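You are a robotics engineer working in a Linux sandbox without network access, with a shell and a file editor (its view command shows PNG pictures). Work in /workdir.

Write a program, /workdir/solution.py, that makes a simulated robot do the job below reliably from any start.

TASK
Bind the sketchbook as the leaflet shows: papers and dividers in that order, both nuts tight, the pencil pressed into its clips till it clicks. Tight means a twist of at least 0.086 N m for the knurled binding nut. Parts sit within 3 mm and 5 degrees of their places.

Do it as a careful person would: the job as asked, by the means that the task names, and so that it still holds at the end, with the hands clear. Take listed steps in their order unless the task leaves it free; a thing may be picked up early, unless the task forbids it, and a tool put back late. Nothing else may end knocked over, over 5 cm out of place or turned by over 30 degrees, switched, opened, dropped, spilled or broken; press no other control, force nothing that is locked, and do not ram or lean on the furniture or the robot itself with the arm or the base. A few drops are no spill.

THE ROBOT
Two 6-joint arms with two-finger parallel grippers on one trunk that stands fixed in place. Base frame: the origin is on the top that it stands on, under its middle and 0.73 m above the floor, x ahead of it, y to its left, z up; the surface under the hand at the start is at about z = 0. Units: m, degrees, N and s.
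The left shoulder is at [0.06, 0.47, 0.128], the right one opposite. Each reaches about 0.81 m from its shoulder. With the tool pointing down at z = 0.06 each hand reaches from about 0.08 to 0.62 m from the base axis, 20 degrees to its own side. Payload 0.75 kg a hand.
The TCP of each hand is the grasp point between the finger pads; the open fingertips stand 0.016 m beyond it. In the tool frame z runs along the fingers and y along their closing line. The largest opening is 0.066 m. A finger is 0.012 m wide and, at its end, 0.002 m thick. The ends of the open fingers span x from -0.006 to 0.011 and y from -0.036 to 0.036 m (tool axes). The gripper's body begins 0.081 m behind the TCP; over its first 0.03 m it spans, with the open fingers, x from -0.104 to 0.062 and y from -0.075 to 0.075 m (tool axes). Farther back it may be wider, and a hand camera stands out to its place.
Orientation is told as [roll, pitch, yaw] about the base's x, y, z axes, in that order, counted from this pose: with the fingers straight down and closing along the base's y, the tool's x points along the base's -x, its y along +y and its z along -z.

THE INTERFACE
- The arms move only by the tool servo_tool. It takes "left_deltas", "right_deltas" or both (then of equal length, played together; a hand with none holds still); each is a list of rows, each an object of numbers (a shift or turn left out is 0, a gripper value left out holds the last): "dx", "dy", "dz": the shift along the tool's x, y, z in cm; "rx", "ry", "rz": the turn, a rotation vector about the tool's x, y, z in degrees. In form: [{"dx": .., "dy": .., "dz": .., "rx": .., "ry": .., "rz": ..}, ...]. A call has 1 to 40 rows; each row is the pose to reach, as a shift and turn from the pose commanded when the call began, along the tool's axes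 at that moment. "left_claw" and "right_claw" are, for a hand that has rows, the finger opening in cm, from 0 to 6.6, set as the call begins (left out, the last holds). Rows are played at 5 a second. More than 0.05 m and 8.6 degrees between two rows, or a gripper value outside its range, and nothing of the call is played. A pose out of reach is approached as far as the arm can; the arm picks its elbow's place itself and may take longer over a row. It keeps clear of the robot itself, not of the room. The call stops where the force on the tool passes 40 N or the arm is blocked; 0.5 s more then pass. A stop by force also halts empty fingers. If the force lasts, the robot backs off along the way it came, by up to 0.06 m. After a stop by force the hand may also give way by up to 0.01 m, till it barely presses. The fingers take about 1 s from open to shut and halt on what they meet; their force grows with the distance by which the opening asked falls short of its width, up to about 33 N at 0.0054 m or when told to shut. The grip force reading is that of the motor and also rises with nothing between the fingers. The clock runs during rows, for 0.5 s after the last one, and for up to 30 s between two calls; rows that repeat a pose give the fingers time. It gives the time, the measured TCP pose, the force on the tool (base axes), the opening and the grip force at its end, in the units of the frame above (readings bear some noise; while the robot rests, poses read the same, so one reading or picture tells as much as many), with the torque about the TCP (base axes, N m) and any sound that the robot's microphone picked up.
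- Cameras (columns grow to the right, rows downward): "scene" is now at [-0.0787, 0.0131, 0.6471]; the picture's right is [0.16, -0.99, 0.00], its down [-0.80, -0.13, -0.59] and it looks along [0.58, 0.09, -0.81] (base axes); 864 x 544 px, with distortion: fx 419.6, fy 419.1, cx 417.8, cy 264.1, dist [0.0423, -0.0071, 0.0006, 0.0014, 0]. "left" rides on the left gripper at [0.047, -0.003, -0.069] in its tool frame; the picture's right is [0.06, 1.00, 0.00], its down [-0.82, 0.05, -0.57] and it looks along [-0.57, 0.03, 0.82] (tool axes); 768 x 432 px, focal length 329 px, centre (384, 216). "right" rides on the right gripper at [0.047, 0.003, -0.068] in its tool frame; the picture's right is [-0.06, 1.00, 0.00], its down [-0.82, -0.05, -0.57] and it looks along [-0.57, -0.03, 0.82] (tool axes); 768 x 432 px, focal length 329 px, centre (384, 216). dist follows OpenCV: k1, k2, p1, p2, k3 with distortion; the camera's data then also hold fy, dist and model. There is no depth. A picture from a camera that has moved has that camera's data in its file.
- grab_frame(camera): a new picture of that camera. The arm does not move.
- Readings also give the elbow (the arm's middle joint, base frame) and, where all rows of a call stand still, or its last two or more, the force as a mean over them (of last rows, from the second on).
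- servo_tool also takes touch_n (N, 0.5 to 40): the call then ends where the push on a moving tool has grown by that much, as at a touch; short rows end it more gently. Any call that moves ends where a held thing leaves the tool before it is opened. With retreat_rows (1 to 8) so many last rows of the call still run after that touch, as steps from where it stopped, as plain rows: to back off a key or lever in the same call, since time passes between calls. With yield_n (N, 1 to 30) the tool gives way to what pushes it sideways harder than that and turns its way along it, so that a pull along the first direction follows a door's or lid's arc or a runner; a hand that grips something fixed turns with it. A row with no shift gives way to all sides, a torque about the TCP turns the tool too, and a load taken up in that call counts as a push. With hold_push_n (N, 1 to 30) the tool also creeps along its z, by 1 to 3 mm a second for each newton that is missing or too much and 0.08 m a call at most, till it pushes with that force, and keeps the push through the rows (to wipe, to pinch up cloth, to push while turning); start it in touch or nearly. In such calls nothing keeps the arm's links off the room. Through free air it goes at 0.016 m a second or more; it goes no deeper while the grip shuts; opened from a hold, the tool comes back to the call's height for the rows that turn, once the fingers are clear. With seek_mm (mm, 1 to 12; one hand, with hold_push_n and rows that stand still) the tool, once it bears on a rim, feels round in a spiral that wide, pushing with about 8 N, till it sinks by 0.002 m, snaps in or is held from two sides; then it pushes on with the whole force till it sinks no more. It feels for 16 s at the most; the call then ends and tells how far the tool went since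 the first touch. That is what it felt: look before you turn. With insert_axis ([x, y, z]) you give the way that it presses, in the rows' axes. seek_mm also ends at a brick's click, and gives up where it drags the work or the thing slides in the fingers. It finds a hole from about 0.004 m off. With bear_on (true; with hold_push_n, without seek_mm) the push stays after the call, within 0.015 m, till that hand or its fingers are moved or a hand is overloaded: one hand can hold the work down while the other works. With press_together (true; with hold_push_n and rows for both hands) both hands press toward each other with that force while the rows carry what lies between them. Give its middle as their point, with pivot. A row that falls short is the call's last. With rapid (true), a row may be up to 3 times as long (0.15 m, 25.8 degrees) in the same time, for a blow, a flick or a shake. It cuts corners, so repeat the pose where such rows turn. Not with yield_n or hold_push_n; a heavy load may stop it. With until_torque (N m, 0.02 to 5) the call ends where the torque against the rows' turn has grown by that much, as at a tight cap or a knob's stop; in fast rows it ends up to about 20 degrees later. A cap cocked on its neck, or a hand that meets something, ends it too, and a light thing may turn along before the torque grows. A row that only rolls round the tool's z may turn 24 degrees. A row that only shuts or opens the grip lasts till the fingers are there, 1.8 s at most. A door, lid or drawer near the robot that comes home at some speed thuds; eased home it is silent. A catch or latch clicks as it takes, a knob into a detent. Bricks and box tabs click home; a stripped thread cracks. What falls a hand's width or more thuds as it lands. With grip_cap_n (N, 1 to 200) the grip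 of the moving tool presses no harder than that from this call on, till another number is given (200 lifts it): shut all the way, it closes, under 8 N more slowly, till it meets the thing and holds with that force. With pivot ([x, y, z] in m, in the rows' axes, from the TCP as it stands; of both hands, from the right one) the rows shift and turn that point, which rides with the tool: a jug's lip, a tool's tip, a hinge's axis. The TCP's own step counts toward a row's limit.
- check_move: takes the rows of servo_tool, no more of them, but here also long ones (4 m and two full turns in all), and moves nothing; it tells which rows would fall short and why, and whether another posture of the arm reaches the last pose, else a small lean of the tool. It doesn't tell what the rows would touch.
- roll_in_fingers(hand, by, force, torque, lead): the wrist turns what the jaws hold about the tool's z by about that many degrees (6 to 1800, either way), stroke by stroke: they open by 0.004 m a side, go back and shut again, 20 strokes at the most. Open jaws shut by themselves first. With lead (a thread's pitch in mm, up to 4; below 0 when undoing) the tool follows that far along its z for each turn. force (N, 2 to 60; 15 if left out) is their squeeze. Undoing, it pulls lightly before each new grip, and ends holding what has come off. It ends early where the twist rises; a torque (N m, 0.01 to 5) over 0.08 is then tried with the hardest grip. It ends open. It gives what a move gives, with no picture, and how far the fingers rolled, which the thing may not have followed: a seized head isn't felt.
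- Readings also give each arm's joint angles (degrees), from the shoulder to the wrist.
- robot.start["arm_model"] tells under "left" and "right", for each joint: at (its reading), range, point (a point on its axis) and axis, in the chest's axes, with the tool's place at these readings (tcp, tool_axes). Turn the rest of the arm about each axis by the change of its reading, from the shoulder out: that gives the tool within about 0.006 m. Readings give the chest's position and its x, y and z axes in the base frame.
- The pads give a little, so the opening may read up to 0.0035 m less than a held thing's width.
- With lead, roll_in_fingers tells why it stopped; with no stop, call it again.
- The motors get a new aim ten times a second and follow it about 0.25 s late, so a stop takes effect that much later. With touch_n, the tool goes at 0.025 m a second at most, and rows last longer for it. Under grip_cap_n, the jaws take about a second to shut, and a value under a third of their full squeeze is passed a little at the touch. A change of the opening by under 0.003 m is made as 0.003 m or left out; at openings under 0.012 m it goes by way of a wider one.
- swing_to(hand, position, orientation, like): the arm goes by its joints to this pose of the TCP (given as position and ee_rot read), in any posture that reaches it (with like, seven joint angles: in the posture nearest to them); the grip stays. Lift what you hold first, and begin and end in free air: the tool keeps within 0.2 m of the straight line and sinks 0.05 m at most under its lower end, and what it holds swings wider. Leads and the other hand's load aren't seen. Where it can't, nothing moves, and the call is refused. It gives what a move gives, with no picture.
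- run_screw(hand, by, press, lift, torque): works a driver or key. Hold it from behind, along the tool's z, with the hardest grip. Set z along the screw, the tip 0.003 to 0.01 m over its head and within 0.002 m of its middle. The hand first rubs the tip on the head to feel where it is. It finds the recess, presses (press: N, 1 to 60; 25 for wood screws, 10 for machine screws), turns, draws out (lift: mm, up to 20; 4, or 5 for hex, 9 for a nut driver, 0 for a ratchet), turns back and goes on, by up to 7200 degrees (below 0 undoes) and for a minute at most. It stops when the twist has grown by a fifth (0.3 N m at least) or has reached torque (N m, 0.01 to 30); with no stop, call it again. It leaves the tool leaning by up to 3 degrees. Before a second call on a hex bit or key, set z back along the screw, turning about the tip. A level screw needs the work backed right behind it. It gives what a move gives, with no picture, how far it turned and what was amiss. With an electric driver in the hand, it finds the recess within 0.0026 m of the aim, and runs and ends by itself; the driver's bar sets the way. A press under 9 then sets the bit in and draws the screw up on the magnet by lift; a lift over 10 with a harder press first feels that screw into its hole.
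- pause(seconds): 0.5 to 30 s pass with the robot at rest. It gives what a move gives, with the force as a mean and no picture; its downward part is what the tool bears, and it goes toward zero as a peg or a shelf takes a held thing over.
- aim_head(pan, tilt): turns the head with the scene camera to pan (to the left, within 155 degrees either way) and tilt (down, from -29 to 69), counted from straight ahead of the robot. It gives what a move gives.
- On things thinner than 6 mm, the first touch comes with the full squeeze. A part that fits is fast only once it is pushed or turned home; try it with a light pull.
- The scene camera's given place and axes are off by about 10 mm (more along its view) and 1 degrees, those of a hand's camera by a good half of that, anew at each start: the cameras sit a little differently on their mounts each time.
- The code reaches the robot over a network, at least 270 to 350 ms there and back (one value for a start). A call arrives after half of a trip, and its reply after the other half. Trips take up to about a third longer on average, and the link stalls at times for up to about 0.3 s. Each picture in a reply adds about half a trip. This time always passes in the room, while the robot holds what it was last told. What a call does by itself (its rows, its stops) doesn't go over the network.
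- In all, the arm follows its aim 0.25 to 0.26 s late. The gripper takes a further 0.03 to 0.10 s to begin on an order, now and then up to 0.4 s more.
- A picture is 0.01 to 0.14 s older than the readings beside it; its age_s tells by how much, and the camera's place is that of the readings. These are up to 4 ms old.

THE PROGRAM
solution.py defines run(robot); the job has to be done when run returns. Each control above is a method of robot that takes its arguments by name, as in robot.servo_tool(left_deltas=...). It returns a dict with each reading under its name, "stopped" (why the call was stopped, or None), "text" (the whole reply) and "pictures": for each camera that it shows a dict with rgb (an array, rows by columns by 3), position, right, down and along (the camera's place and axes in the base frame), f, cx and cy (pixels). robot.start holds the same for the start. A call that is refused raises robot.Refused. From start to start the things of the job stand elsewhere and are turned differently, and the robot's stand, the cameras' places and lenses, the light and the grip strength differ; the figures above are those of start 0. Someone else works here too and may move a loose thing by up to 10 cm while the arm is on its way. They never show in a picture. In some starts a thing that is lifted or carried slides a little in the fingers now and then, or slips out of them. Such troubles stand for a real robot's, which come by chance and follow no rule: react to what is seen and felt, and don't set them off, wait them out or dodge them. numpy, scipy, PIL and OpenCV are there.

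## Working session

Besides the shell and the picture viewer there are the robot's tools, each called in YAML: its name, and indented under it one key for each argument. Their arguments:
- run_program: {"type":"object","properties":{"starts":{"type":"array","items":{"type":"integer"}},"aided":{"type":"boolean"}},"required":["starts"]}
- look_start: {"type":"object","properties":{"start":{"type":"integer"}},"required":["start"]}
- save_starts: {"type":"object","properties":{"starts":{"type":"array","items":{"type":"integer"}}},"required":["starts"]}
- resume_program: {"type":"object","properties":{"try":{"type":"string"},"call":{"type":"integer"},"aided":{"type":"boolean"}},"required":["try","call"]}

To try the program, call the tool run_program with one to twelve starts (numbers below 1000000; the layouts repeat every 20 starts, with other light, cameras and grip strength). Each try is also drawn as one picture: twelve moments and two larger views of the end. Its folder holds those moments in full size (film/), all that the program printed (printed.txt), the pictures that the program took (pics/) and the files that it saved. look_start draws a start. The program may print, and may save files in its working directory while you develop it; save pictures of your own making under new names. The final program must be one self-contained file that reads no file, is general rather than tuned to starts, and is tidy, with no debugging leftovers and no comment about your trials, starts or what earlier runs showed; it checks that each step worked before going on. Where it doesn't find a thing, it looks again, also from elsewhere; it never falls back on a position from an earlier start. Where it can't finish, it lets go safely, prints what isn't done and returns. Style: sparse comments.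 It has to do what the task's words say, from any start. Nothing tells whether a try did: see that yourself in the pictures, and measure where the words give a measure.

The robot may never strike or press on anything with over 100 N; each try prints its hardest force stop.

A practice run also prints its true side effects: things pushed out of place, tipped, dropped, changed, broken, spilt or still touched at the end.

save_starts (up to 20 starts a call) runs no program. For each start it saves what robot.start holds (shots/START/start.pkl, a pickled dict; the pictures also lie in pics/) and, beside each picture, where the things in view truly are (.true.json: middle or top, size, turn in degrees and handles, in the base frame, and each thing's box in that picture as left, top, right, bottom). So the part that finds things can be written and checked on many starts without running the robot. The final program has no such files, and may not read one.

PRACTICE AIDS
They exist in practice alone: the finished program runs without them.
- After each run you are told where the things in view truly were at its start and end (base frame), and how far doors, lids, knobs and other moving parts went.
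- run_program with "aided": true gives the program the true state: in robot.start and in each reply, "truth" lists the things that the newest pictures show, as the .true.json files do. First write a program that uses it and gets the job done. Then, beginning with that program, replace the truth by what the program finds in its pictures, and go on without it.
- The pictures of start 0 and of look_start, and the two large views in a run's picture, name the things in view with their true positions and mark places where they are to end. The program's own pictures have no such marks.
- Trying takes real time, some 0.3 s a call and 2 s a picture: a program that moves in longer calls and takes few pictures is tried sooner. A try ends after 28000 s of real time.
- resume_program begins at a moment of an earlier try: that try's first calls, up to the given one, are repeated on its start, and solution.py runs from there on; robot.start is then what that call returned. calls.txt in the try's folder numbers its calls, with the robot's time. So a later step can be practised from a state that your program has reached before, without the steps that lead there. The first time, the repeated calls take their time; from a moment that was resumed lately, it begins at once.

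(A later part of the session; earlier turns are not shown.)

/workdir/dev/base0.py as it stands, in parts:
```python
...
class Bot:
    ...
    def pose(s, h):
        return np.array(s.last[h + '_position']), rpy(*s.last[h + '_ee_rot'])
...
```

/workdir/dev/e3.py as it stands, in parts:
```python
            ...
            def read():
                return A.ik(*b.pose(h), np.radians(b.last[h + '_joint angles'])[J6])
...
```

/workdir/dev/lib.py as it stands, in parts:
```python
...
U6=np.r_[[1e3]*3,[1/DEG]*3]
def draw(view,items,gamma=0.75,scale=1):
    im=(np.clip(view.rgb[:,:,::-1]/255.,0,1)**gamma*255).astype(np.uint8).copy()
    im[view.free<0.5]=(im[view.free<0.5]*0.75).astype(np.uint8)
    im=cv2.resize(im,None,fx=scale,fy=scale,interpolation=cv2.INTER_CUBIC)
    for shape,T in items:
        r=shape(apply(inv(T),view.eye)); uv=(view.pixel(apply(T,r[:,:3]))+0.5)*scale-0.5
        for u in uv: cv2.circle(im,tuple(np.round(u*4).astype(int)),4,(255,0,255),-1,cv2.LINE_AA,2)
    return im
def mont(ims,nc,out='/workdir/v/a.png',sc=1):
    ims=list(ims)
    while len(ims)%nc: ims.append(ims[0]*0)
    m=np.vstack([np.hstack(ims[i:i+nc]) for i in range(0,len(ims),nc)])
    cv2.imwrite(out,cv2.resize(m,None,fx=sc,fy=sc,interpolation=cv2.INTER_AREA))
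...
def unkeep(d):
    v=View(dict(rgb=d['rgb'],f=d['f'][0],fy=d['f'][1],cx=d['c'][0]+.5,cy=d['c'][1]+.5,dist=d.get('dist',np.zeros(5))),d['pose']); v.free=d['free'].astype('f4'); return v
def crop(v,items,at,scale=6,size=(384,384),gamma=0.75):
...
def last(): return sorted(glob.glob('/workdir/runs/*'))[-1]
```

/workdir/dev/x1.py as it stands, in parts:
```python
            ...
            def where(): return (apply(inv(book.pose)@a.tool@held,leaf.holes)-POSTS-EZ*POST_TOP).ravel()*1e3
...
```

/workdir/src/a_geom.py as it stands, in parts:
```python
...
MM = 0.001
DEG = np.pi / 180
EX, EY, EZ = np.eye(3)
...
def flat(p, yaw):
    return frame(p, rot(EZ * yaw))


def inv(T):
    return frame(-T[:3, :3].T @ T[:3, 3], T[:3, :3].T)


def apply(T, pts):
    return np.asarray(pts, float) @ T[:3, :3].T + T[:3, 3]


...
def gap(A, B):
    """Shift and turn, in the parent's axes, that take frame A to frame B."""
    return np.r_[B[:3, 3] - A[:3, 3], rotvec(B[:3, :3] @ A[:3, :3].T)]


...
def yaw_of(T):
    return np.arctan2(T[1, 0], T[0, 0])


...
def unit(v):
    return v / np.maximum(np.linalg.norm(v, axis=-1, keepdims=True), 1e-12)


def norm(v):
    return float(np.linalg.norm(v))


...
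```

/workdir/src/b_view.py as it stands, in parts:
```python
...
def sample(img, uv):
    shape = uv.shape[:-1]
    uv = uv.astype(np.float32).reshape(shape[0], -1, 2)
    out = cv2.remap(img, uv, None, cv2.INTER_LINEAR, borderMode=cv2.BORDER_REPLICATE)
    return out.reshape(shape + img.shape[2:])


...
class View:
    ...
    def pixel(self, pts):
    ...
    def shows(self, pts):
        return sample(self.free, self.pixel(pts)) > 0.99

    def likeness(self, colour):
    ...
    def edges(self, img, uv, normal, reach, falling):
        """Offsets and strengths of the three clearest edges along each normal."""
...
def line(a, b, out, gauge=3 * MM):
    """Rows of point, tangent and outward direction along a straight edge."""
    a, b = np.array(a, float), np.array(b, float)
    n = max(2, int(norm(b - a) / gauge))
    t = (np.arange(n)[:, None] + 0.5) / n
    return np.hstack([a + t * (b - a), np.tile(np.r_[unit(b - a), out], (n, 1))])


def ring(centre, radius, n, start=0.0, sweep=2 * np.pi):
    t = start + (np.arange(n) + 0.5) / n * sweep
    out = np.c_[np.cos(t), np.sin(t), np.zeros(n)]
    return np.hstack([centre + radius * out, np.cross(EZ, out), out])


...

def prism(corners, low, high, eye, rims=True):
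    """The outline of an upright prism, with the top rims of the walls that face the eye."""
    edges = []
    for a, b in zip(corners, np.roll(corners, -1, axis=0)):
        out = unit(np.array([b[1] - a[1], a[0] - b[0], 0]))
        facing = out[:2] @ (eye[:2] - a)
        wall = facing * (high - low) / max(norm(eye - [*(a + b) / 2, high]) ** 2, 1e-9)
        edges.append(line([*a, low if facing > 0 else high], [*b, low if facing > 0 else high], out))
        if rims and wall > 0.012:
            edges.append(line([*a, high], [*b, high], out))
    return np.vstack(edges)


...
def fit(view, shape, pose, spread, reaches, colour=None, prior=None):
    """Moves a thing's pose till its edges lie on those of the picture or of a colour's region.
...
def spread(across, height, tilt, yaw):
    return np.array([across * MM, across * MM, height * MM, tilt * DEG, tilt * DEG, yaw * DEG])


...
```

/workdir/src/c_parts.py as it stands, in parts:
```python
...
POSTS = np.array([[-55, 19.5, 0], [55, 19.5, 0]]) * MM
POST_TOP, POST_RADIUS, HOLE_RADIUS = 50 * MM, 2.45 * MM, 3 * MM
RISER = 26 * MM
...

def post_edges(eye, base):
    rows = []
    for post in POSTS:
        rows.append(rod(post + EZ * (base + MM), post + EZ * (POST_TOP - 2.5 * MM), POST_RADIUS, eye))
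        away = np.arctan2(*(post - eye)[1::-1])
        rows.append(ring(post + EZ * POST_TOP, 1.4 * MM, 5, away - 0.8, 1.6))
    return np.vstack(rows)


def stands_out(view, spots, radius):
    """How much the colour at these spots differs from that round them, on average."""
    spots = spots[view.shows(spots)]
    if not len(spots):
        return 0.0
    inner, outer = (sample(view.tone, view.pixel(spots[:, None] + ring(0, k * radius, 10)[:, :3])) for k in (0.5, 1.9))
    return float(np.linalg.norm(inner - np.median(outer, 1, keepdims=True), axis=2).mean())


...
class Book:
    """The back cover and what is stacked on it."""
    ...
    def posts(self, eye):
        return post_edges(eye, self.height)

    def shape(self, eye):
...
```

```bash
cd /workdir && cat dev/t8.py; cat runs/010_start2/printed.txt | cut -c1-170 | head -130
```

```text
exec(open('/workdir/dev/lib.py').read())
for i,s in ((2,'left'),(1,'left')):
    d=pickle.load(open(f'/workdir/runs/005_start{i}/data.pkl','rb')); r=R_(); r.start=d['start']
    a=Arm(r,s); g=1 if s=='left' else -1
    for x in [x for x in d['D'] if x['side']==s]:
        T=a.fk(x['q']); e=np.array(x['pic']['position'])-apply(T,[0.0468,-0.0029*g,-0.069])
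        print(x['tag'][:8],'base',e*1e3,'tool',T[:3,:3].T@e*1e3,'rot',(rotvec((inv(T)@given_pose(x['pic']))[:3,:3])-[-0.49,-0.461,1.459])/DEG,'q',np.round(x['q']/DEG),x['opening'])
for i in range(20):
    r=R_(); r.start=pickle.load(open(f'/workdir/shots/{i}/start.pkl','rb')); o=[]
    for s in ('left','right'):
        a=Arm(r,s); o+=[(inv(a.tool)@given_pose(r.start['pictures'][s]))[:3,3]*1e3]
    print(i,*o)
True [ 46.8  -2.9 -69. ]
True [ 46.8   2.9 -69. ]
book 0.88 0.89 True [ 1.8  -0.85 -1.06] [-0.7   2.98  0.08 -0.02 -0.01  3.52] [-0.06  0.09  0.12  1.26 -0.43  0.    3.65 -4.62  7.17  0.12  0.09  0.08]
book 0.89 0.97 True [-0.48 -0.25 -0.14] [-0.45 -0.98 -0.09 -0.15 -0.07 -1.73] [-0.11  0.02  0.17  1.47 -0.42  1.62  3.75 -4.76  7.18  0.03  0.02  0.14]
at [ 0.27  0.21  0.42 -0.16  0.29 -0.07]
opening 0.0552 17.8
book 0.84 0.94 True [ 1.77 -2.14  3.66] [ 7.31  9.62  0.72 -0.01  0.09 -2.8 ] [ 0.17 -0.04 -0.06 -4.02  0.57 -0.02 -1.86 -1.52  7.1   0.13  0.18  0.13]
book 0.94 0.89 True [2.27 0.55 0.3 ] [ 4.07 -2.98  0.57  0.16  0.15  1.8 ] [-0.05  0.3  -0.25 -3.97  0.14  1.61 -1.91 -1.74  7.08 -0.02  0.24  0.07]
book 0.91 0.92 True [-0.45 -0.22  0.37] [ 3.02  0.59 -0.27 -0.05  0.19  0.35] [-0.27  0.26 -0.23 -4.22  0.05  1.59 -1.74 -1.51  7.14  0.08  0.11 -0.02]
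book 0.92 0.98 True [ 0.19 -0.13  0.26] [-0.11  0.05  0.08 -0.1   0.21 -0.22] [-0.23  0.28 -0.24 -4.27  0.07  1.68 -1.77 -1.52  7.15  0.07  0.12 -0.02]
white paper block 0.89 1.00 [ 4.86 12.03  0.52  0.32  0.19  1.11]
white paper block 0.74 1.00 [ 0.03 -0.52  0.1   0.47  0.22 -0.03]
at [-0.19  0.74 -0.07  0.2  -0.05 -0.07]
opening 0.0552 25.8
  held 1.00 [ 0.7   0.05  0.5   0.3   2.61 -0.09]
  book 0.91 [ 0.52 -0.4  -0.26  0.    0.07 -0.4 ]
  held 1.00 [ 0.71  0.04  0.49  0.24  2.6  -0.09]
  book 0.91 [-0.15 -0.2   0.08  0.04  0.13  0.11]
OFFSET [0, 0]
  settle True [ 0.27 -0.34  3.57  0.27 -0.73  3.22] 1.2
  settle True [ 0.24 -0.44  1.59  0.23 -0.16  2.1 ] 7.3
  down 0 [0.33 0.31 1.49 0.33 0.41 1.98]
  down -0.001 [ 0.38  0.2  -0.23  0.38  0.28 -0.13]
  down -0.002 [-0.02 -0.09 -3.67 -0.02 -0.6  -4.37]
  held 1.00 [ 0.72  0.05  0.52  0.26  2.66 -0.09]
  seen [-0.03 -0.08 -3.65 -0.03 -0.59 -4.47]
  held 1.00 [ 0.71  0.05  0.55  0.22  2.68 -0.1 ]
  book 0.83 [-0.64  0.79  0.54 -0.05  0.15 -0.12]
OFFSET [0, 0]
  settle True [-0.04 -0.28  3.57 -0.04 -0.27  3.46] 1.2
  settle False [ 0.15 -0.23  1.92  0.15 -0.05  1.84] 9.8
  down 0 [0.64 0.08 1.52 0.64 0.26 1.43]
  down -0.001 [ 0.72  0.54 -1.81  0.72  1.03 -1.67]
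  down -0.002 [-1.53 -0.58 -4.01 -1.53 -0.14 -4.45]
  held 1.00 [ 0.73  0.04  0.53  0.17  2.72 -0.09]
  seen [-1.55 -0.58 -3.94 -1.55 -0.16 -4.45]
  held 1.00 [ 0.73  0.04  0.53  0.19  2.73 -0.09]
  book 0.56 [-0.38 -0.48 -0.06 -0.05  0.18  1.07]
OFFSET [0.6, 0]
  settle True [1.25 0.53 3.94 1.24 0.17 4.43] 6.0
  settle True [0.64 0.11 2.01 0.64 0.68 2.18] 1.2
  down 0 [ 0.26 -0.34 -0.1   0.26  0.42 -0.47]
  down -0.001 [ 0.62 -0.12 -0.1   0.62  0.26 -0.49]
  down -0.002 [ 1.13  0.19 -0.4   1.13  0.55 -0.2 ]
  held 1.00 [ 0.77  0.06  0.71  0.15  3.21 -0.11]
  seen [ 1.09  0.18 -0.1   1.09  0.58 -0.83]
  held 1.00 [ 0.78  0.05  0.71  0.14  3.24 -0.1 ]
  book 0.65 [-0.18  0.56 -0.05  0.06  0.2  -0.1 ]
OFFSET [0, 0.6]
  settle True [-0.15  0.82  3.41 -0.16  0.44  2.9 ] 2.4
  settle True [-0.21  0.77  1.75 -0.21  0.7   1.85] 7.3
  down 0 [ 0.44 -0.09  0.62  0.44 -0.93  0.5 ]
  down -0.001 [ 0.62  0.14  0.22  0.62 -0.18  0.48]
  down -0.002 [0.46 0.84 0.04 0.46 1.3  0.15]
  held 1.00 [ 0.79  0.05  0.73  0.15  3.32 -0.1 ]
  seen [0.46 0.83 0.08 0.45 1.3  0.06]
  held 1.00 [ 0.79  0.07  0.78  0.15  3.36 -0.11]
  book 0.64 [ 0.   -0.53 -0.24 -0.01  0.22  0.13]
OFFSET [-0.6, 0]
  settle True [-1.13 -0.25  3.99 -1.13 -0.55  3.84] 0.0
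  settle False [0.93 0.81 2.72 0.92 0.48 3.38] 9.8
  down 0 [0.59 0.67 1.23 0.59 0.32 1.69]
  down -0.001 [0.03 0.55 0.21 0.03 0.19 0.28]
  down -0.002 [ 0.02  0.62  0.09  0.01 -0.09 -0.03]
  held 1.00 [ 0.82  0.06  0.91  0.07  3.73 -0.1 ]
  seen [-0.01  0.62  0.34 -0.01 -0.1  -0.5 ]
  held 1.00 [ 0.81  0.06  0.83  0.14  3.57 -0.09]
  book 0.63 [ 0.23 -0.05  0.03 -0.07  0.18  0.01]
OFFSET [0, -0.6]
  settle True [-0.16 -0.66  3.68 -0.16 -0.39  3.  ] 1.2
  settle True [-0.02 -0.41  1.4  -0.02 -1.02  1.44] 4.8
  down 0 [ 0.14 -0.9   0.49  0.14 -0.57  0.6 ]
  down -0.001 [ 0.34 -0.8   0.09  0.34 -0.48  0.2 ]
  down -0.002 [ 1.08  0.22  0.05  1.08  0.57 -0.04]
  held 1.00 [ 0.84  0.06  0.96  0.05  3.89 -0.1 ]
  seen [ 1.05  0.21  0.26  1.05  0.58 -0.45]
  held 1.00 [ 0.84  0.06  0.95  0.08  3.9  -0.09]
  book 0.62 [-0.    0.33  0.08  0.28  0.14 -0.06]
OFFSET [1, 0]
  settle True [ 0.11 -0.54  3.16  0.11 -0.25  2.77] 0.0
  settle True [ 0.79  0.22  1.75  0.79 -0.08  1.33] 2.4
  down 0 [ 1.27  0.05  0.29  1.27 -0.28  0.09]
  down -0.001 [ 1.3   0.03  0.02  1.3  -0.32  0.01]
  down -0.002 [ 1.4   0.03  0.02  1.4  -0.31  0.01]
  held 1.00 [ 0.87  0.07  1.12  0.02  4.27 -0.1 ]
  seen [ 1.39  0.03  0.23  1.38 -0.3  -0.5 ]
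  held 1.00 [ 0.87  0.06  1.09  0.09  4.26 -0.09]
  book 0.62 [ 0.05 -0.39 -0.31  0.13  0.24 -0.09]
OFFSET [0, 1]
  settle True [0.3  1.49 3.82 0.3  1.19 3.47] 0.0
  settle True [-0.04  1.18  1.69 -0.04  0.61  1.52] 4.9
  down 0 [0.85 2.02 0.48 0.85 1.78 0.9 ]
  down -0.001 [0.92 2.14 0.45 0.92 1.91 0.68]
  down -0.002 [0.83 2.03 0.15 0.83 1.79 0.38]
  held 1.00 [ 0.91  0.07  1.3  -0.05  4.78 -0.08]
  seen [ 0.8   2.05  0.48  0.8   1.8  -0.29]
  held 1.00 [ 0.88  0.06  1.17 -0.01  4.52 -0.07]
  book 0.59 [ 0.1  -0.18 -0.6   0.14  0.28 -0.04]
OFFSET [-1, 0]
  settle True [-0.97 -0.1   3.92 -0.97 -0.5   4.01] 2.4
  settle True [-0.77 -0.26  0.9  -0.77  0.04  1.05] 6.1
  down 0 [-0.75  0.67  0.94 -0.75  0.78  1.25]
  down -0.001 [-0.84  0.79  0.59 -0.84  0.9   0.91]
  down -0.002 [-1.6   0.07 -2.03 -1.6   0.57 -2.64]
  held 1.00 [ 0.7   0.08  0.27 -0.1   2.53 -0.11]
  seen [-1.48  0.05 -3.   -1.53  0.63  0.21]
  held 1.00 [ 0.68  0.08  0.23 -0.05  2.46 -0.11]
  book 0.62 [-0.17 -0.31  0.31 -0.21  0.11  0.13]
OFFSET [0, -1]
  settle True [ 0.17 -0.68  3.61  0.16 -0.66  3.11] 4.8
  settle True [-0.05 -1.17  2.   -0.05 -1.24  2.3 ] 2.5
  down 0 [-0.54 -0.73  0.73 -0.54 -0.61  0.66]
  down -0.001 [-0.14 -0.54  0.63 -0.14 -0.21  0.59]
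  down -0.002 [ 0.85 -0.3   0.65  0.85 -0.71  0.37]
  held 1.00 [ 0.69  0.09  0.33 -0.08  2.7  -0.12]
  seen [ 0.83 -0.31  0.79  0.83 -0.7   0.05]
```

```bash
cd /workdir && cat > dev/t9.py <<'E'
exec(open('/workdir/dev/lib.py').read())
S=pickle.load(open(last()+'/views.pkl','rb')); ims=[]
P=[d for d in S if d['tag']=='posts']
for h in P[1:7]:
    v=unkeep(h); T=h['T']; b=Book()
    ims.append(draw(v,[(b.shape,T)]))
mont(ims,2)
E
python dev/t9.py
```

```text
(no output)
```

View /workdir/v/a.png

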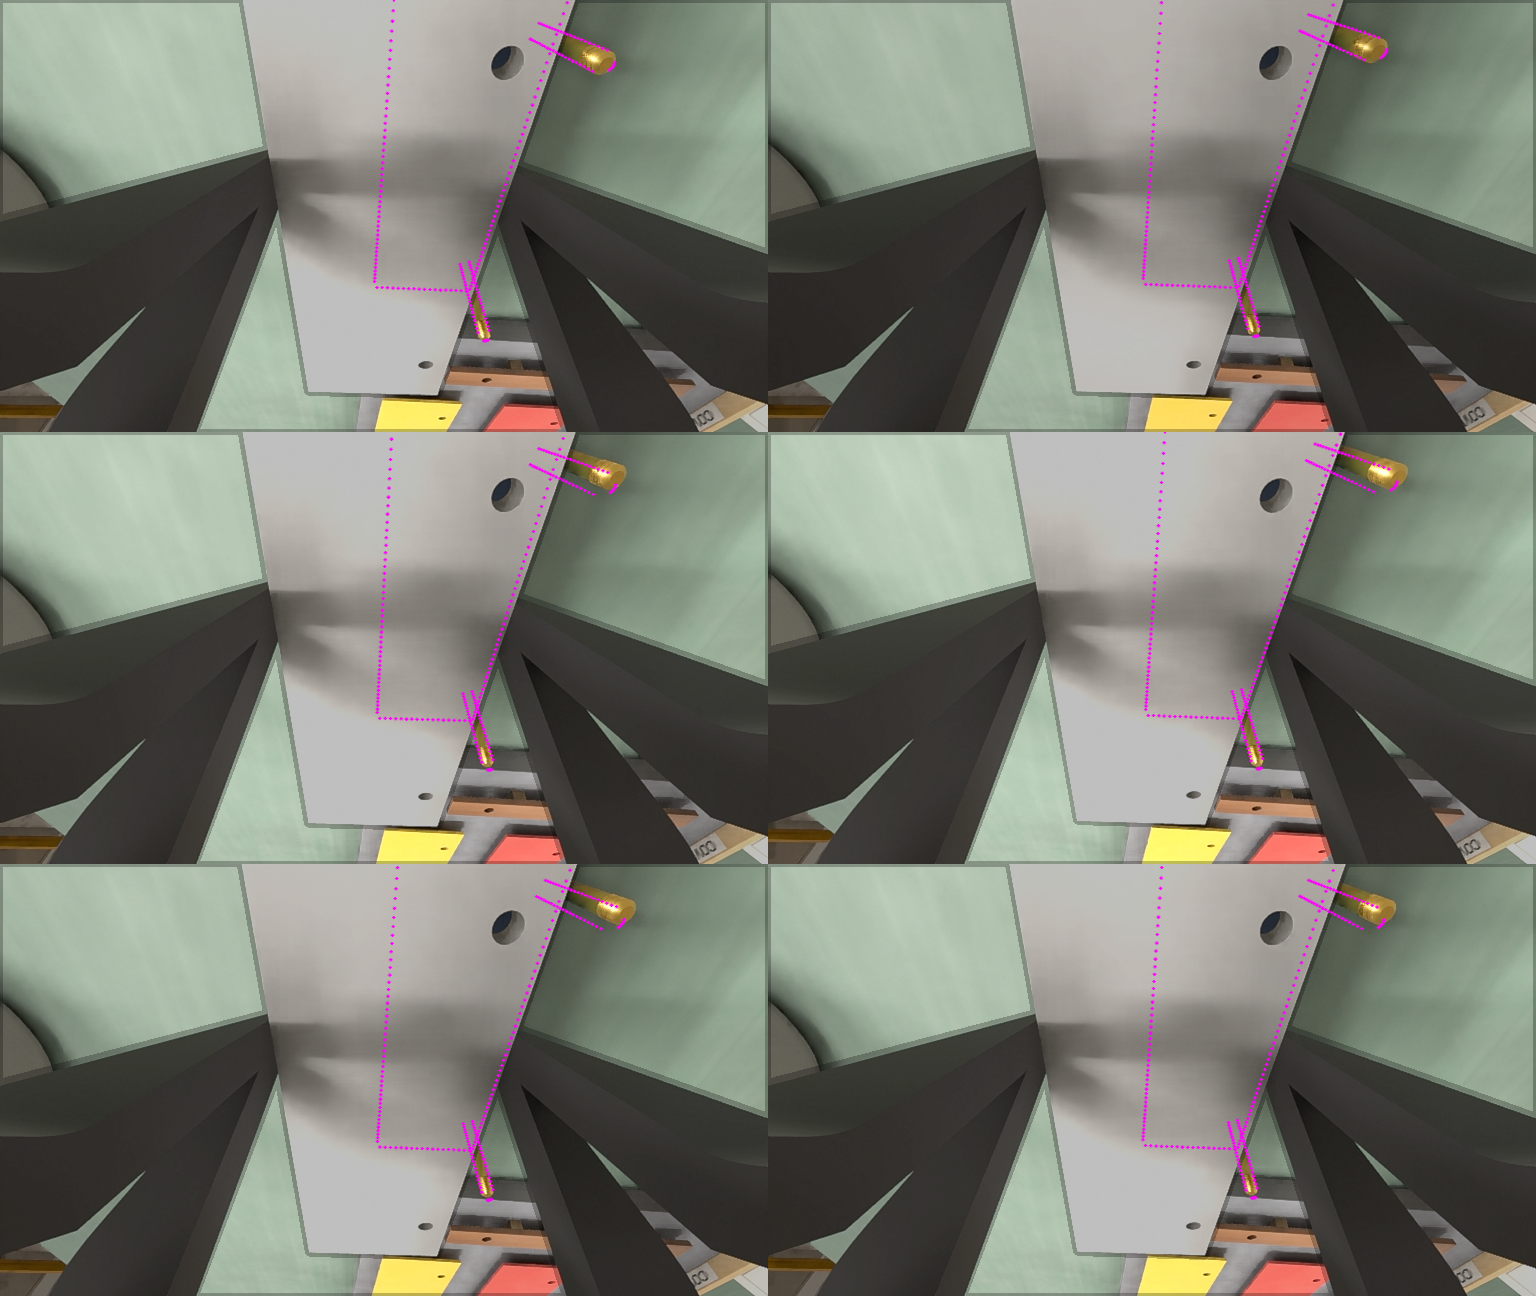

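```bash
cd /workdir && cat > dev/t9.py <<'E'
exec(open('/workdir/dev/lib.py').read())
S=pickle.load(open(last()+'/views.pkl','rb')); ims=[]
P=[d for d in S if d['tag']=='posts']
for h in P[0:3]:
    v=unkeep(h); T=h['T']; b=Book()
    for p in POSTS:
        ims.append(crop(v,[],apply(T,p+EZ*0.044),6,(384,384)))
        w=unkeep(h); w.rgb=np.dstack([v.likeness('brass')*255]*3)
        ims.append(crop(w,[],apply(T,p+EZ*0.044),6,(384,384)))
mont(ims,4)
E
python dev/t9.py
```

```text
(no output)
```

View /workdir/v/a.png

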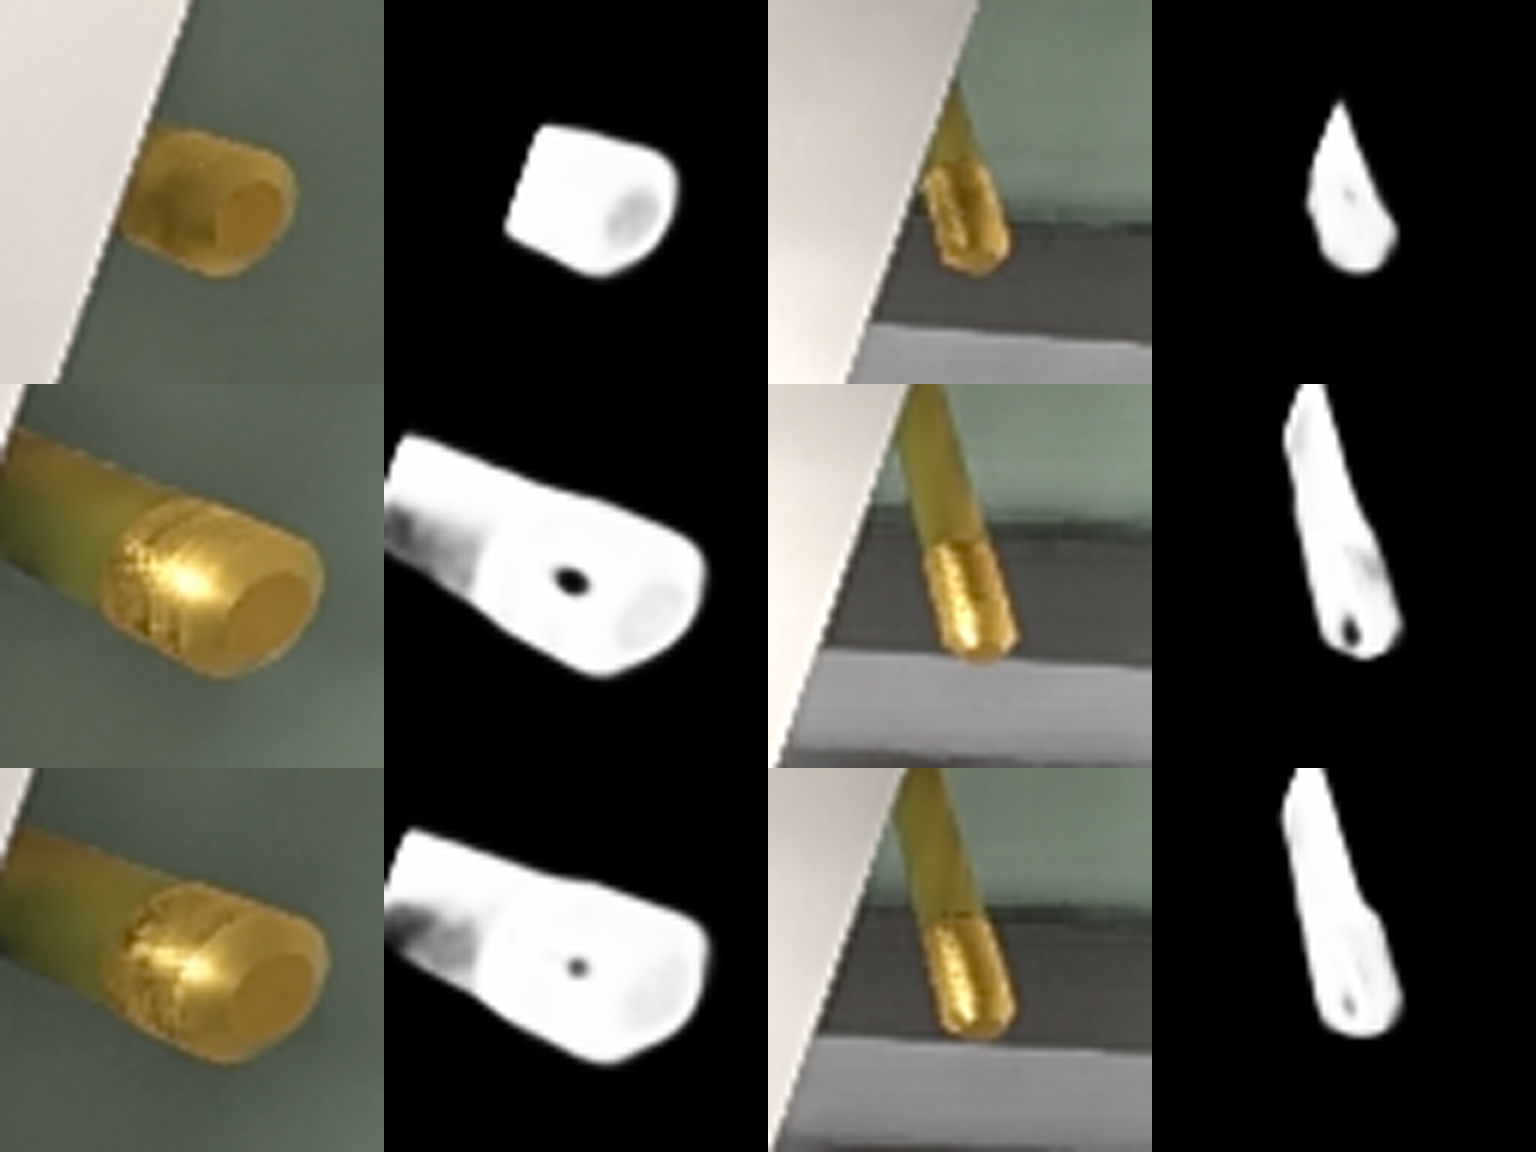

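```bash
cd /workdir && python - <<'E'
import re
s=open('src/b_view.py').read()
s=s.replace('''def prism(corners''','''def lathe(centre, profile, eye, gauge):
    """The outline, seen from above, of an upright turned body; profile lists radius and height from the bottom up."""
    eye = eye - centre
    far, azimuth = max(norm(eye[:2]), 1e-6), np.arctan2(eye[1], eye[0])
    walls = list(zip(profile, profile[1:]))
    limits = [np.arccos(np.clip((r - (r - r1) / (z1 - z) * (eye[2] - z)) / far, -1, 1)) for (r, z), (r1, z1) in walls]
    rows = []
    for side in (1, -1):
        for ((r, z), (r1, z1)), limit in zip(walls, limits):
            out = np.array([np.cos(azimuth + side * limit), np.sin(azimuth + side * limit), 0])
            if 0 < limit < np.pi:
                rows.append(line(centre + r * out + EZ * z, centre + r1 * out + EZ * z1, out, gauge))
        for (r, z), a, b in zip(profile, [0] + limits, limits + [np.pi]):
            rows.append(ring(centre + EZ * z, r, max(0, round((b - a) * r / gauge * 2)), azimuth + side * a, side * (b - a)))
    return np.vstack(rows)


def prism(corners''')
s=s.replace("t = start + (np.arange(n) + 0.5) / n * sweep","t = start + (np.arange(n) + 0.5) / max(n, 1) * sweep")
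open('src/b_view.py','w').write(s)
E
cat > dev/t9.py <<'E'
exec(open('/workdir/dev/lib.py').read())
S=pickle.load(open(last()+'/views.pkl','rb')); ims=[]
P=[d for d in S if d['tag']=='posts']
V=[unkeep(h) for h in P]
def mk(rt,lc,R=2.5):
    return lambda eye: np.vstack([lathe(p,np.array([(R,20),(R,50-lc),(rt,50)])*MM,eye,1.0*MM) for p in POSTS])
T0=[fit(v,mk(1.5,2),h['T'],spread(10,1,0.7,4),(14,9,5,3),'brass').pose for v,h in zip(V,P)]
def resid(v,sh,T):
    rows=sh(apply(inv(T),v.eye)); rows=rows[v.shows(apply(T,rows[:,:3]))]; pts=apply(T,rows[:,:3]); uv=v.pixel(pts)
    n=unit(v.pixel(pts+1e-4*rows[:,3:6]@T[:3,:3].T)-uv)[:,::-1]*[1,-1]; o=v.pixel(pts+1e-4*rows[:,6:9]@T[:3,:3].T)-uv; n*=np.where((n*o).sum(1)<0,-1,1)[:,None]
    off,st=v.edges(v.rgb,uv,n,2,False); return off[:,0],st[:,0],rows
for R in (2.4,2.5):
  for rt in (1.2,1.35,1.5,1.7):
    for lc in (1.5,2,2.5,3):
        sh=mk(rt,lc,R); e=[];G=[]
        for v,T,h in list(zip(V,T0,P))[:6]:
            f=fit(v,sh,T,spread(10,1,0.7,4),(3,2.5,2),prior=h['T']); o,s,r=resid(v,sh,f.pose); k=(r[:,2]>0.045)&(s>1.5); e+=list(o[k]); G.append(apply(inv(T)@f.pose,POSTS+EZ*0.05)-POSTS-EZ*0.05)
        e=np.array(e); print(R,rt,lc,'mean %.2f rms %.3f'%(e.mean(),np.sqrt(np.mean(np.minimum(e**2,1)))),np.mean(G,0).ravel()*1e3)
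E
python dev/t9.py
```

```text
2.4 1.2 1.5 mean -0.03 rms 0.567 [-0.11 -0.47  0.74 -0.12  0.24  0.24]
2.4 1.2 2 mean -0.02 rms 0.609 [-0.06 -0.14  0.68 -0.06  0.29  0.22]
2.4 1.2 2.5 mean 0.22 rms 0.693 [-0.05 -0.01  0.6  -0.05  0.33  0.2 ]
2.4 1.2 3 mean 0.41 rms 0.721 [-0.08 -0.23  0.72 -0.08  0.32  0.21]
2.4 1.35 1.5 mean -0.07 rms 0.557 [-0.14 -0.53  0.81 -0.14  0.22  0.39]
2.4 1.35 2 mean -0.08 rms 0.649 [-0.1  -0.26  0.74 -0.1   0.27  0.39]
2.4 1.35 2.5 mean 0.28 rms 0.698 [-0.13 -0.28  0.6  -0.14  0.29  0.37]
2.4 1.35 3 mean 0.37 rms 0.724 [-0.1  -0.34  0.61 -0.11  0.31  0.1 ]
2.4 1.5 1.5 mean -0.11 rms 0.582 [-0.13 -0.47  0.68 -0.14  0.24  0.28]
2.4 1.5 2 mean 0.04 rms 0.673 [-0.13 -0.3   0.51 -0.14  0.27  0.27]
2.4 1.5 2.5 mean 0.27 rms 0.699 [-0.16 -0.35  0.47 -0.16  0.28  0.3 ]
2.4 1.5 3 mean 0.18 rms 0.710 [-0.16 -0.31  0.39 -0.16  0.3   0.29]
2.4 1.7 1.5 mean -0.10 rms 0.626 [-0.15 -0.49  0.51 -0.15  0.24  0.15]
2.4 1.7 2 mean 0.06 rms 0.678 [-0.18 -0.49  0.39 -0.18  0.25  0.16]
2.4 1.7 2.5 mean 0.14 rms 0.682 [-0.19 -0.44  0.29 -0.19  0.26  0.16]
2.4 1.7 3 mean 0.13 rms 0.701 [-0.19 -0.44  0.29 -0.19  0.28  0.17]
2.5 1.2 1.5 mean -0.11 rms 0.433 [-0.04 -0.45  0.55 -0.05  0.2   0.11]
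2.5 1.2 2 mean -0.12 rms 0.467 [ 0.01 -0.16  0.61  0.01  0.25  0.16]
2.5 1.2 2.5 mean -0.16 rms 0.589 [0.06 0.17 0.52 0.06 0.29 0.13]
2.5 1.2 3 mean -0.04 rms 0.687 [0.08 0.29 0.49 0.08 0.31 0.12]
2.5 1.35 1.5 mean -0.16 rms 0.428 [-0.07 -0.53  0.67 -0.08  0.19  0.3 ]
2.5 1.35 2 mean -0.18 rms 0.520 [ 0.01 -0.1   0.47  0.01  0.25  0.04]
2.5 1.35 2.5 mean -0.13 rms 0.608 [0.06 0.15 0.46 0.06 0.29 0.  ]
2.5 1.35 3 mean 0.20 rms 0.679 [ 0.02 -0.05  0.42  0.01  0.28  0.02]
2.5 1.5 1.5 mean -0.16 rms 0.430 [-0.07 -0.49  0.59 -0.07  0.19  0.21]
2.5 1.5 2 mean -0.24 rms 0.565 [-0.03 -0.23  0.54 -0.03  0.23  0.2 ]
2.5 1.5 2.5 mean -0.06 rms 0.631 [-0.02 -0.18  0.51 -0.02  0.25  0.19]
2.5 1.5 3 mean 0.13 rms 0.695 [-0.05 -0.26  0.42 -0.06  0.25  0.21]
2.5 1.7 1.5 mean -0.22 rms 0.483 [-0.07 -0.47  0.46 -0.07  0.2   0.07]
2.5 1.7 2 mean -0.19 rms 0.596 [-0.06 -0.36  0.42 -0.06  0.22  0.07]
2.5 1.7 2.5 mean -0.01 rms 0.649 [-0.08 -0.39  0.3  -0.08  0.23  0.08]
2.5 1.7 3 mean 0.05 rms 0.682 [-0.09 -0.36  0.25 -0.09  0.24  0.08]
```

```bash
cd /workdir && sed -i 's/for R in (2.4,2.5):/for R in (2.5,2.55,2.6):/; s/for rt in (1.2,1.35,1.5,1.7):/for rt in (1.2,1.35,1.5):/; s/for lc in (1.5,2,2.5,3):/for lc in (1.0,1.25,1.5,1.75,2):/' dev/t9.py && cat >> dev/t9.py <<'E'
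sh=mk(1.5,1.5,2.5)
for v,T,h in list(zip(V,T0,P))[:4]:
    f=fit(v,sh,T,spread(10,1,0.7,4),(3,2.5,2),prior=h['T'])
    for p in POSTS: ims.append(crop(v,[(sh,f.pose),(lambda e:ring(p+EZ*0.05,0.0015,16),f.pose)],apply(f.pose,p+EZ*0.047),9,(378,378)))
mont(ims,4)
E
python dev/t9.py
```

```text
2.5 1.2 1.0 mean -0.24 rms 0.447 [-0.09 -0.65  0.35 -0.1   0.19 -0.07]
2.5 1.2 1.25 mean -0.16 rms 0.431 [-0.07 -0.56  0.46 -0.07  0.19  0.03]
2.5 1.2 1.5 mean -0.11 rms 0.433 [-0.04 -0.45  0.55 -0.05  0.2   0.11]
2.5 1.2 1.75 mean -0.14 rms 0.447 [-0.02 -0.32  0.61 -0.02  0.22  0.17]
2.5 1.2 2 mean -0.12 rms 0.467 [ 0.01 -0.16  0.61  0.01  0.25  0.16]
2.5 1.35 1.0 mean -0.23 rms 0.438 [-0.11 -0.72  0.46 -0.12  0.15  0.11]
2.5 1.35 1.25 mean -0.16 rms 0.434 [-0.1  -0.65  0.59 -0.1   0.17  0.24]
2.5 1.35 1.5 mean -0.16 rms 0.428 [-0.07 -0.53  0.67 -0.08  0.19  0.3 ]
2.5 1.35 1.75 mean -0.12 rms 0.446 [-0.01 -0.26  0.51 -0.01  0.23  0.05]
2.5 1.35 2 mean -0.18 rms 0.520 [ 0.01 -0.1   0.47  0.01  0.25  0.04]
2.5 1.5 1.0 mean -0.21 rms 0.435 [-0.11 -0.72  0.44 -0.12  0.16  0.08]
2.5 1.5 1.25 mean -0.16 rms 0.418 [-0.09 -0.61  0.54 -0.09  0.17  0.15]
2.5 1.5 1.5 mean -0.16 rms 0.430 [-0.07 -0.49  0.59 -0.07  0.19  0.21]
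2.5 1.5 1.75 mean -0.25 rms 0.503 [-0.04 -0.34  0.57 -0.05  0.22  0.21]
2.5 1.5 2 mean -0.24 rms 0.565 [-0.03 -0.23  0.54 -0.03  0.23  0.2 ]
2.55 1.2 1.0 mean -0.26 rms 0.451 [-0.04 -0.43 -0.06 -0.05  0.2  -0.17]
2.55 1.2 1.25 mean -0.23 rms 0.420 [-0.02 -0.33  0.05 -0.02  0.21 -0.08]
2.55 1.2 1.5 mean -0.20 rms 0.415 [-0.   -0.26  0.19 -0.01  0.21  0.05]
2.55 1.2 1.75 mean -0.12 rms 0.404 [ 0.02 -0.16  0.28  0.02  0.23  0.1 ]
2.55 1.2 2 mean -0.11 rms 0.406 [ 0.05 -0.04  0.33  0.05  0.24  0.12]
2.55 1.35 1.0 mean -0.21 rms 0.421 [-0.07 -0.52  0.06 -0.07  0.17  0.05]
2.55 1.35 1.25 mean -0.18 rms 0.403 [-0.05 -0.45  0.21 -0.06  0.18  0.18]
2.55 1.35 1.5 mean -0.19 rms 0.417 [-0.03 -0.34  0.3  -0.03  0.19  0.23]
2.55 1.35 1.75 mean -0.09 rms 0.393 [ 0.03 -0.12  0.22  0.03  0.23  0.01]
2.55 1.35 2 mean -0.13 rms 0.446 [ 0.05 -0.01  0.26  0.05  0.24  0.01]
2.55 1.5 1.0 mean -0.24 rms 0.408 [-0.07 -0.51  0.04 -0.07  0.17  0.02]
2.55 1.5 1.25 mean -0.22 rms 0.389 [-0.04 -0.41  0.15 -0.05  0.18  0.08]
2.55 1.5 1.5 mean -0.17 rms 0.385 [-0.02 -0.31  0.25 -0.02  0.2   0.14]
2.55 1.5 1.75 mean -0.19 rms 0.435 [-0.   -0.22  0.3  -0.    0.21  0.18]
2.55 1.5 2 mean -0.28 rms 0.510 [ 0.03 -0.09  0.36  0.03  0.23  0.16]
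2.6 1.2 1.0 mean -0.27 rms 0.454 [-0.01 -0.22 -0.46 -0.01  0.17 -0.14]
2.6 1.2 1.25 mean -0.23 rms 0.431 [ 0.02 -0.09 -0.4   0.02  0.2  -0.15]
2.6 1.2 1.5 mean -0.20 rms 0.403 [ 0.04 -0.03 -0.25  0.04  0.2  -0.02]
2.6 1.2 1.75 mean -0.16 rms 0.411 [ 0.06  0.09 -0.17  0.06  0.22  0.03]
2.6 1.2 2 mean -0.13 rms 0.390 [ 0.09  0.2  -0.08  0.09  0.23  0.09]
2.6 1.35 1.0 mean -0.23 rms 0.428 [-0.03 -0.27 -0.39 -0.03  0.16 -0.04]
2.6 1.35 1.25 mean -0.21 rms 0.412 [-0.01 -0.21 -0.23 -0.01  0.17  0.13]
2.6 1.35 1.5 mean -0.19 rms 0.419 [ 0.01 -0.12 -0.12  0.01  0.18  0.19]
2.6 1.35 1.75 mean -0.09 rms 0.395 [ 0.07  0.11 -0.2   0.07  0.22 -0.03]
2.6 1.35 2 mean -0.10 rms 0.413 [ 0.09  0.21 -0.16  0.09  0.23 -0.02]
2.6 1.5 1.0 mean -0.25 rms 0.424 [-0.02 -0.27 -0.39 -0.03  0.16 -0.05]
2.6 1.5 1.25 mean -0.24 rms 0.408 [-0.   -0.17 -0.28 -0.    0.18  0.03]
2.6 1.5 1.5 mean -0.18 rms 0.402 [ 0.02 -0.08 -0.17  0.02  0.18  0.1 ]
2.6 1.5 1.75 mean -0.12 rms 0.401 [ 0.04  0.02 -0.12  0.04  0.2   0.15]
2.6 1.5 2 mean -0.13 rms 0.451 [ 0.06  0.11 -0.06  0.06  0.21  0.14]
```

View /workdir/v/a.png

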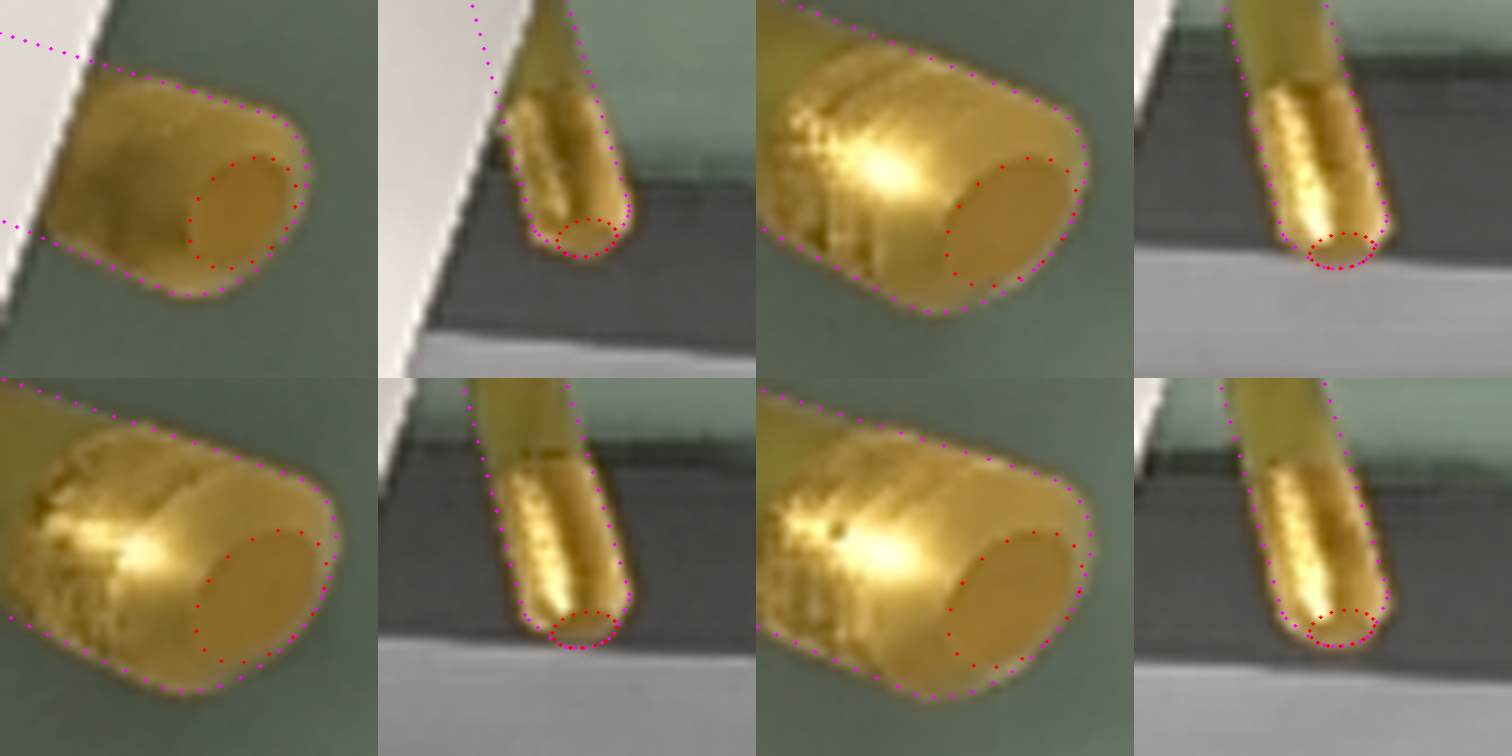

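```bash
cd /workdir && python - <<'E'
s=open('src/c_parts.py').read()
a=s.index('def post_edges'); b=s.index('def stands_out')
s=s[:a]+'''def post_outline(post, base, eye):
    profile = [(POST_RADIUS, base + MM), (POST_RADIUS, POST_TOP - 1.5 * MM), (1.5 * MM, POST_TOP)]
    rows = lathe(post, profile, eye, 1.2 * MM)
    return rows[rows[:, 2] > base + 1.01 * MM]


'''+s[b:]
s=s.replace("POST_TOP, POST_RADIUS, HOLE_RADIUS = 50 * MM, 2.45 * MM, 3 * MM","POST_TOP, POST_RADIUS, HOLE_RADIUS = 50 * MM, 2.55 * MM, 3 * MM")
s=s.replace('''        return post_edges(eye, self.height)
''','''        return np.vstack([post_outline(post, max(self.height, 20 * MM), eye) for post in POSTS])
''')
s+='''
    def find_posts(self, view, near, half=14 * MM):
        """Matches the outlines of the posts against the brass in the picture: a score from 0 to 1 and the pose."""
        steps = np.arange(-half, half + 1e-6, 0.5 * MM)
        shifts = np.stack(np.broadcast_arrays(steps[:, None], steps[None], 0.0), -1).reshape(-1, 1, 3)
        scores = []
        for post in POSTS:
            rows = post_outline(post, 37 * MM, apply(inv(near), view.eye))
            inner, outer = (view.pixel(apply(near, rows[:, :3] + k * rows[:, 6:] + shifts)) for k in (-0.9 * MM, 1.2 * MM))
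            shown = sample(view.free, inner) * sample(view.free, outer)
            brass = view.likeness('brass')
            match = (shown * sample(brass, inner) * (1 - sample(brass, outer))).sum(1)
            scores.append((match / np.maximum(shown.sum(1), 0.6 * len(rows))).reshape(len(steps), -1))
        scores[1] = cv2.dilate(scores[1], np.ones((3, 1)))
        row = np.argmax(scores[0].max(1) + scores[1].max(1))
        ys = [steps[np.argmax(score[row])] for score in scores]
        yaw = (ys[1] - ys[0]) / (POSTS[1, 0] - POSTS[0, 0])
        return min(score[row].max() for score in scores), near @ flat([steps[row] + yaw * POSTS[0, 1], np.mean(ys), 0], yaw)

    def fit_posts(self, view, guess, room):
        rough = fit(view, self.posts, guess, room, (5, 3), 'brass')
        return fit(view, self.shape, rough.pose, room, (3, 2.5, 2), prior=guess)
'''
open('src/c_parts.py','w').write(s)
E
cat > dev/t9.py <<'E'
exec(open('/workdir/dev/lib.py').read())
S=pickle.load(open(last()+'/views.pkl','rb')); ims=[]
b=Book(); rng=np.random.default_rng(0)
for k,h in enumerate(S):
    if h['tag']=='posts':
        v=unkeep(h); t=time.time()
        g=flat([*h['T'][:2,3],0],yaw_of(h['T']))@flat([*rng.uniform(-0.008,0.008,2),0],rng.uniform(-3,3)*DEG)
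        sc,T=b.find_posts(v,g); f=b.fit_posts(v,T,spread(10,0.7,0.4,4)); B=flat(f.pose[:3,3],yaw_of(f.pose)); B=f.pose
        print('%.2f %.2f'%(sc,f.share),gap(T,f.pose)*U6,(apply(inv(h['T'])@f.pose,POSTS+EZ*0.05)-POSTS-EZ*0.05).ravel()*1e3,'%.2f'%(time.time()-t))
    if h['tag']=='hole':
        v=unkeep(h); T=h['T']
        print('     where',(apply(inv(B)@T,POSTS)-POSTS-EZ*0.05).ravel()*1e3)
        ims.append(crop(v,[(lambda e:np.vstack([ring(POSTS[0],0.003,30)]),T),(lambda e:np.vstack([ring(POSTS[0]+EZ*0.05,0.0015,16),ring(POSTS[0]+EZ*0.0485,0.0025,24)]),B)],apply(T,POSTS[0]+EZ*0.006),6,(300,300)))
mont(ims,5)
E
python dev/t9.py
```

```text
0.93 1.00 [-0.17  0.2  -0.16  0.1   0.03  0.36] [ 0.07 -0.49  0.21  0.07 -0.09  0.02] 0.06
0.87 0.85 [ 0.34 -0.56 -0.27  0.02  0.09  0.38] [ 0.06 -0.1  -0.1   0.06 -0.11 -0.05] 0.05
     where [-0.12 -0.09 -3.54 -0.13 -0.59 -4.34]
0.96 0.81 [ 0.08 -0.57 -0.05  0.03  0.09  0.46] [ 0.11  0.02 -0.3   0.11 -0.1  -0.46] 0.05
     where [-1.62 -0.72 -3.53 -1.62 -0.18 -3.99]
0.95 0.90 [-0.16 -0.1  -0.17  0.03  0.11  0.3 ] [-1.68  1.38 -0.36 -1.7  -0.78 -0.52] 0.05
     where [ 2.85 -1.3   0.38  2.82  1.26 -0.3 ]
0.92 0.79 [ 0.01  0.21 -0.25  0.11  0.06  0.38] [-1.23  1.56 -0.39 -1.25 -0.56 -0.5 ] 0.06
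     where [ 1.65 -0.87  0.5   1.62  1.72  0.69]
0.95 0.83 [ 0.42 -0.72 -0.42  0.01  0.13  0.28] [-1.6   1.65 -0.38 -1.63 -0.82 -0.42] 0.06
     where [ 1.63 -1.19  0.8   1.61  0.57 -0.02]
0.94 0.81 [-0.08  0.01 -0.27  0.03  0.14  0.27] [-1.65  1.56 -0.18 -1.67 -0.86 -0.39] 0.06
     where [ 2.8  -1.44  0.58  2.76  1.34 -0.07]
0.95 0.86 [-0.17  0.15 -0.1   0.23  0.03  0.38] [-1.59  1.3  -0.23 -1.61 -0.76 -0.14] 0.05
     where [ 2.76 -1.35  0.25  2.75  0.39 -0.03]
0.94 0.84 [ 0.32 -0.4  -0.38  0.04  0.1   0.3 ] [-1.56  1.47 -0.23 -1.58 -0.73 -0.05] 0.05
     where [ 2.23  0.41  0.67  2.21  2.36 -0.02]
0.93 0.86 [ 0.24 -0.57 -0.2  -0.    0.06  0.41] [-1.76  1.09  0.53 -1.78 -0.89  0.79] 0.05
     where [ 0.18 -1.27 -3.57  0.11  1.27 -0.36]
0.97 0.93 [ 0.2  -0.22 -0.26  0.04  0.07  0.15] [-1.79  1.05  0.48 -1.81 -0.86  0.  ] 0.05
     where [ 2.83 -1.4   0.56  2.82  0.12 -0.11]
```

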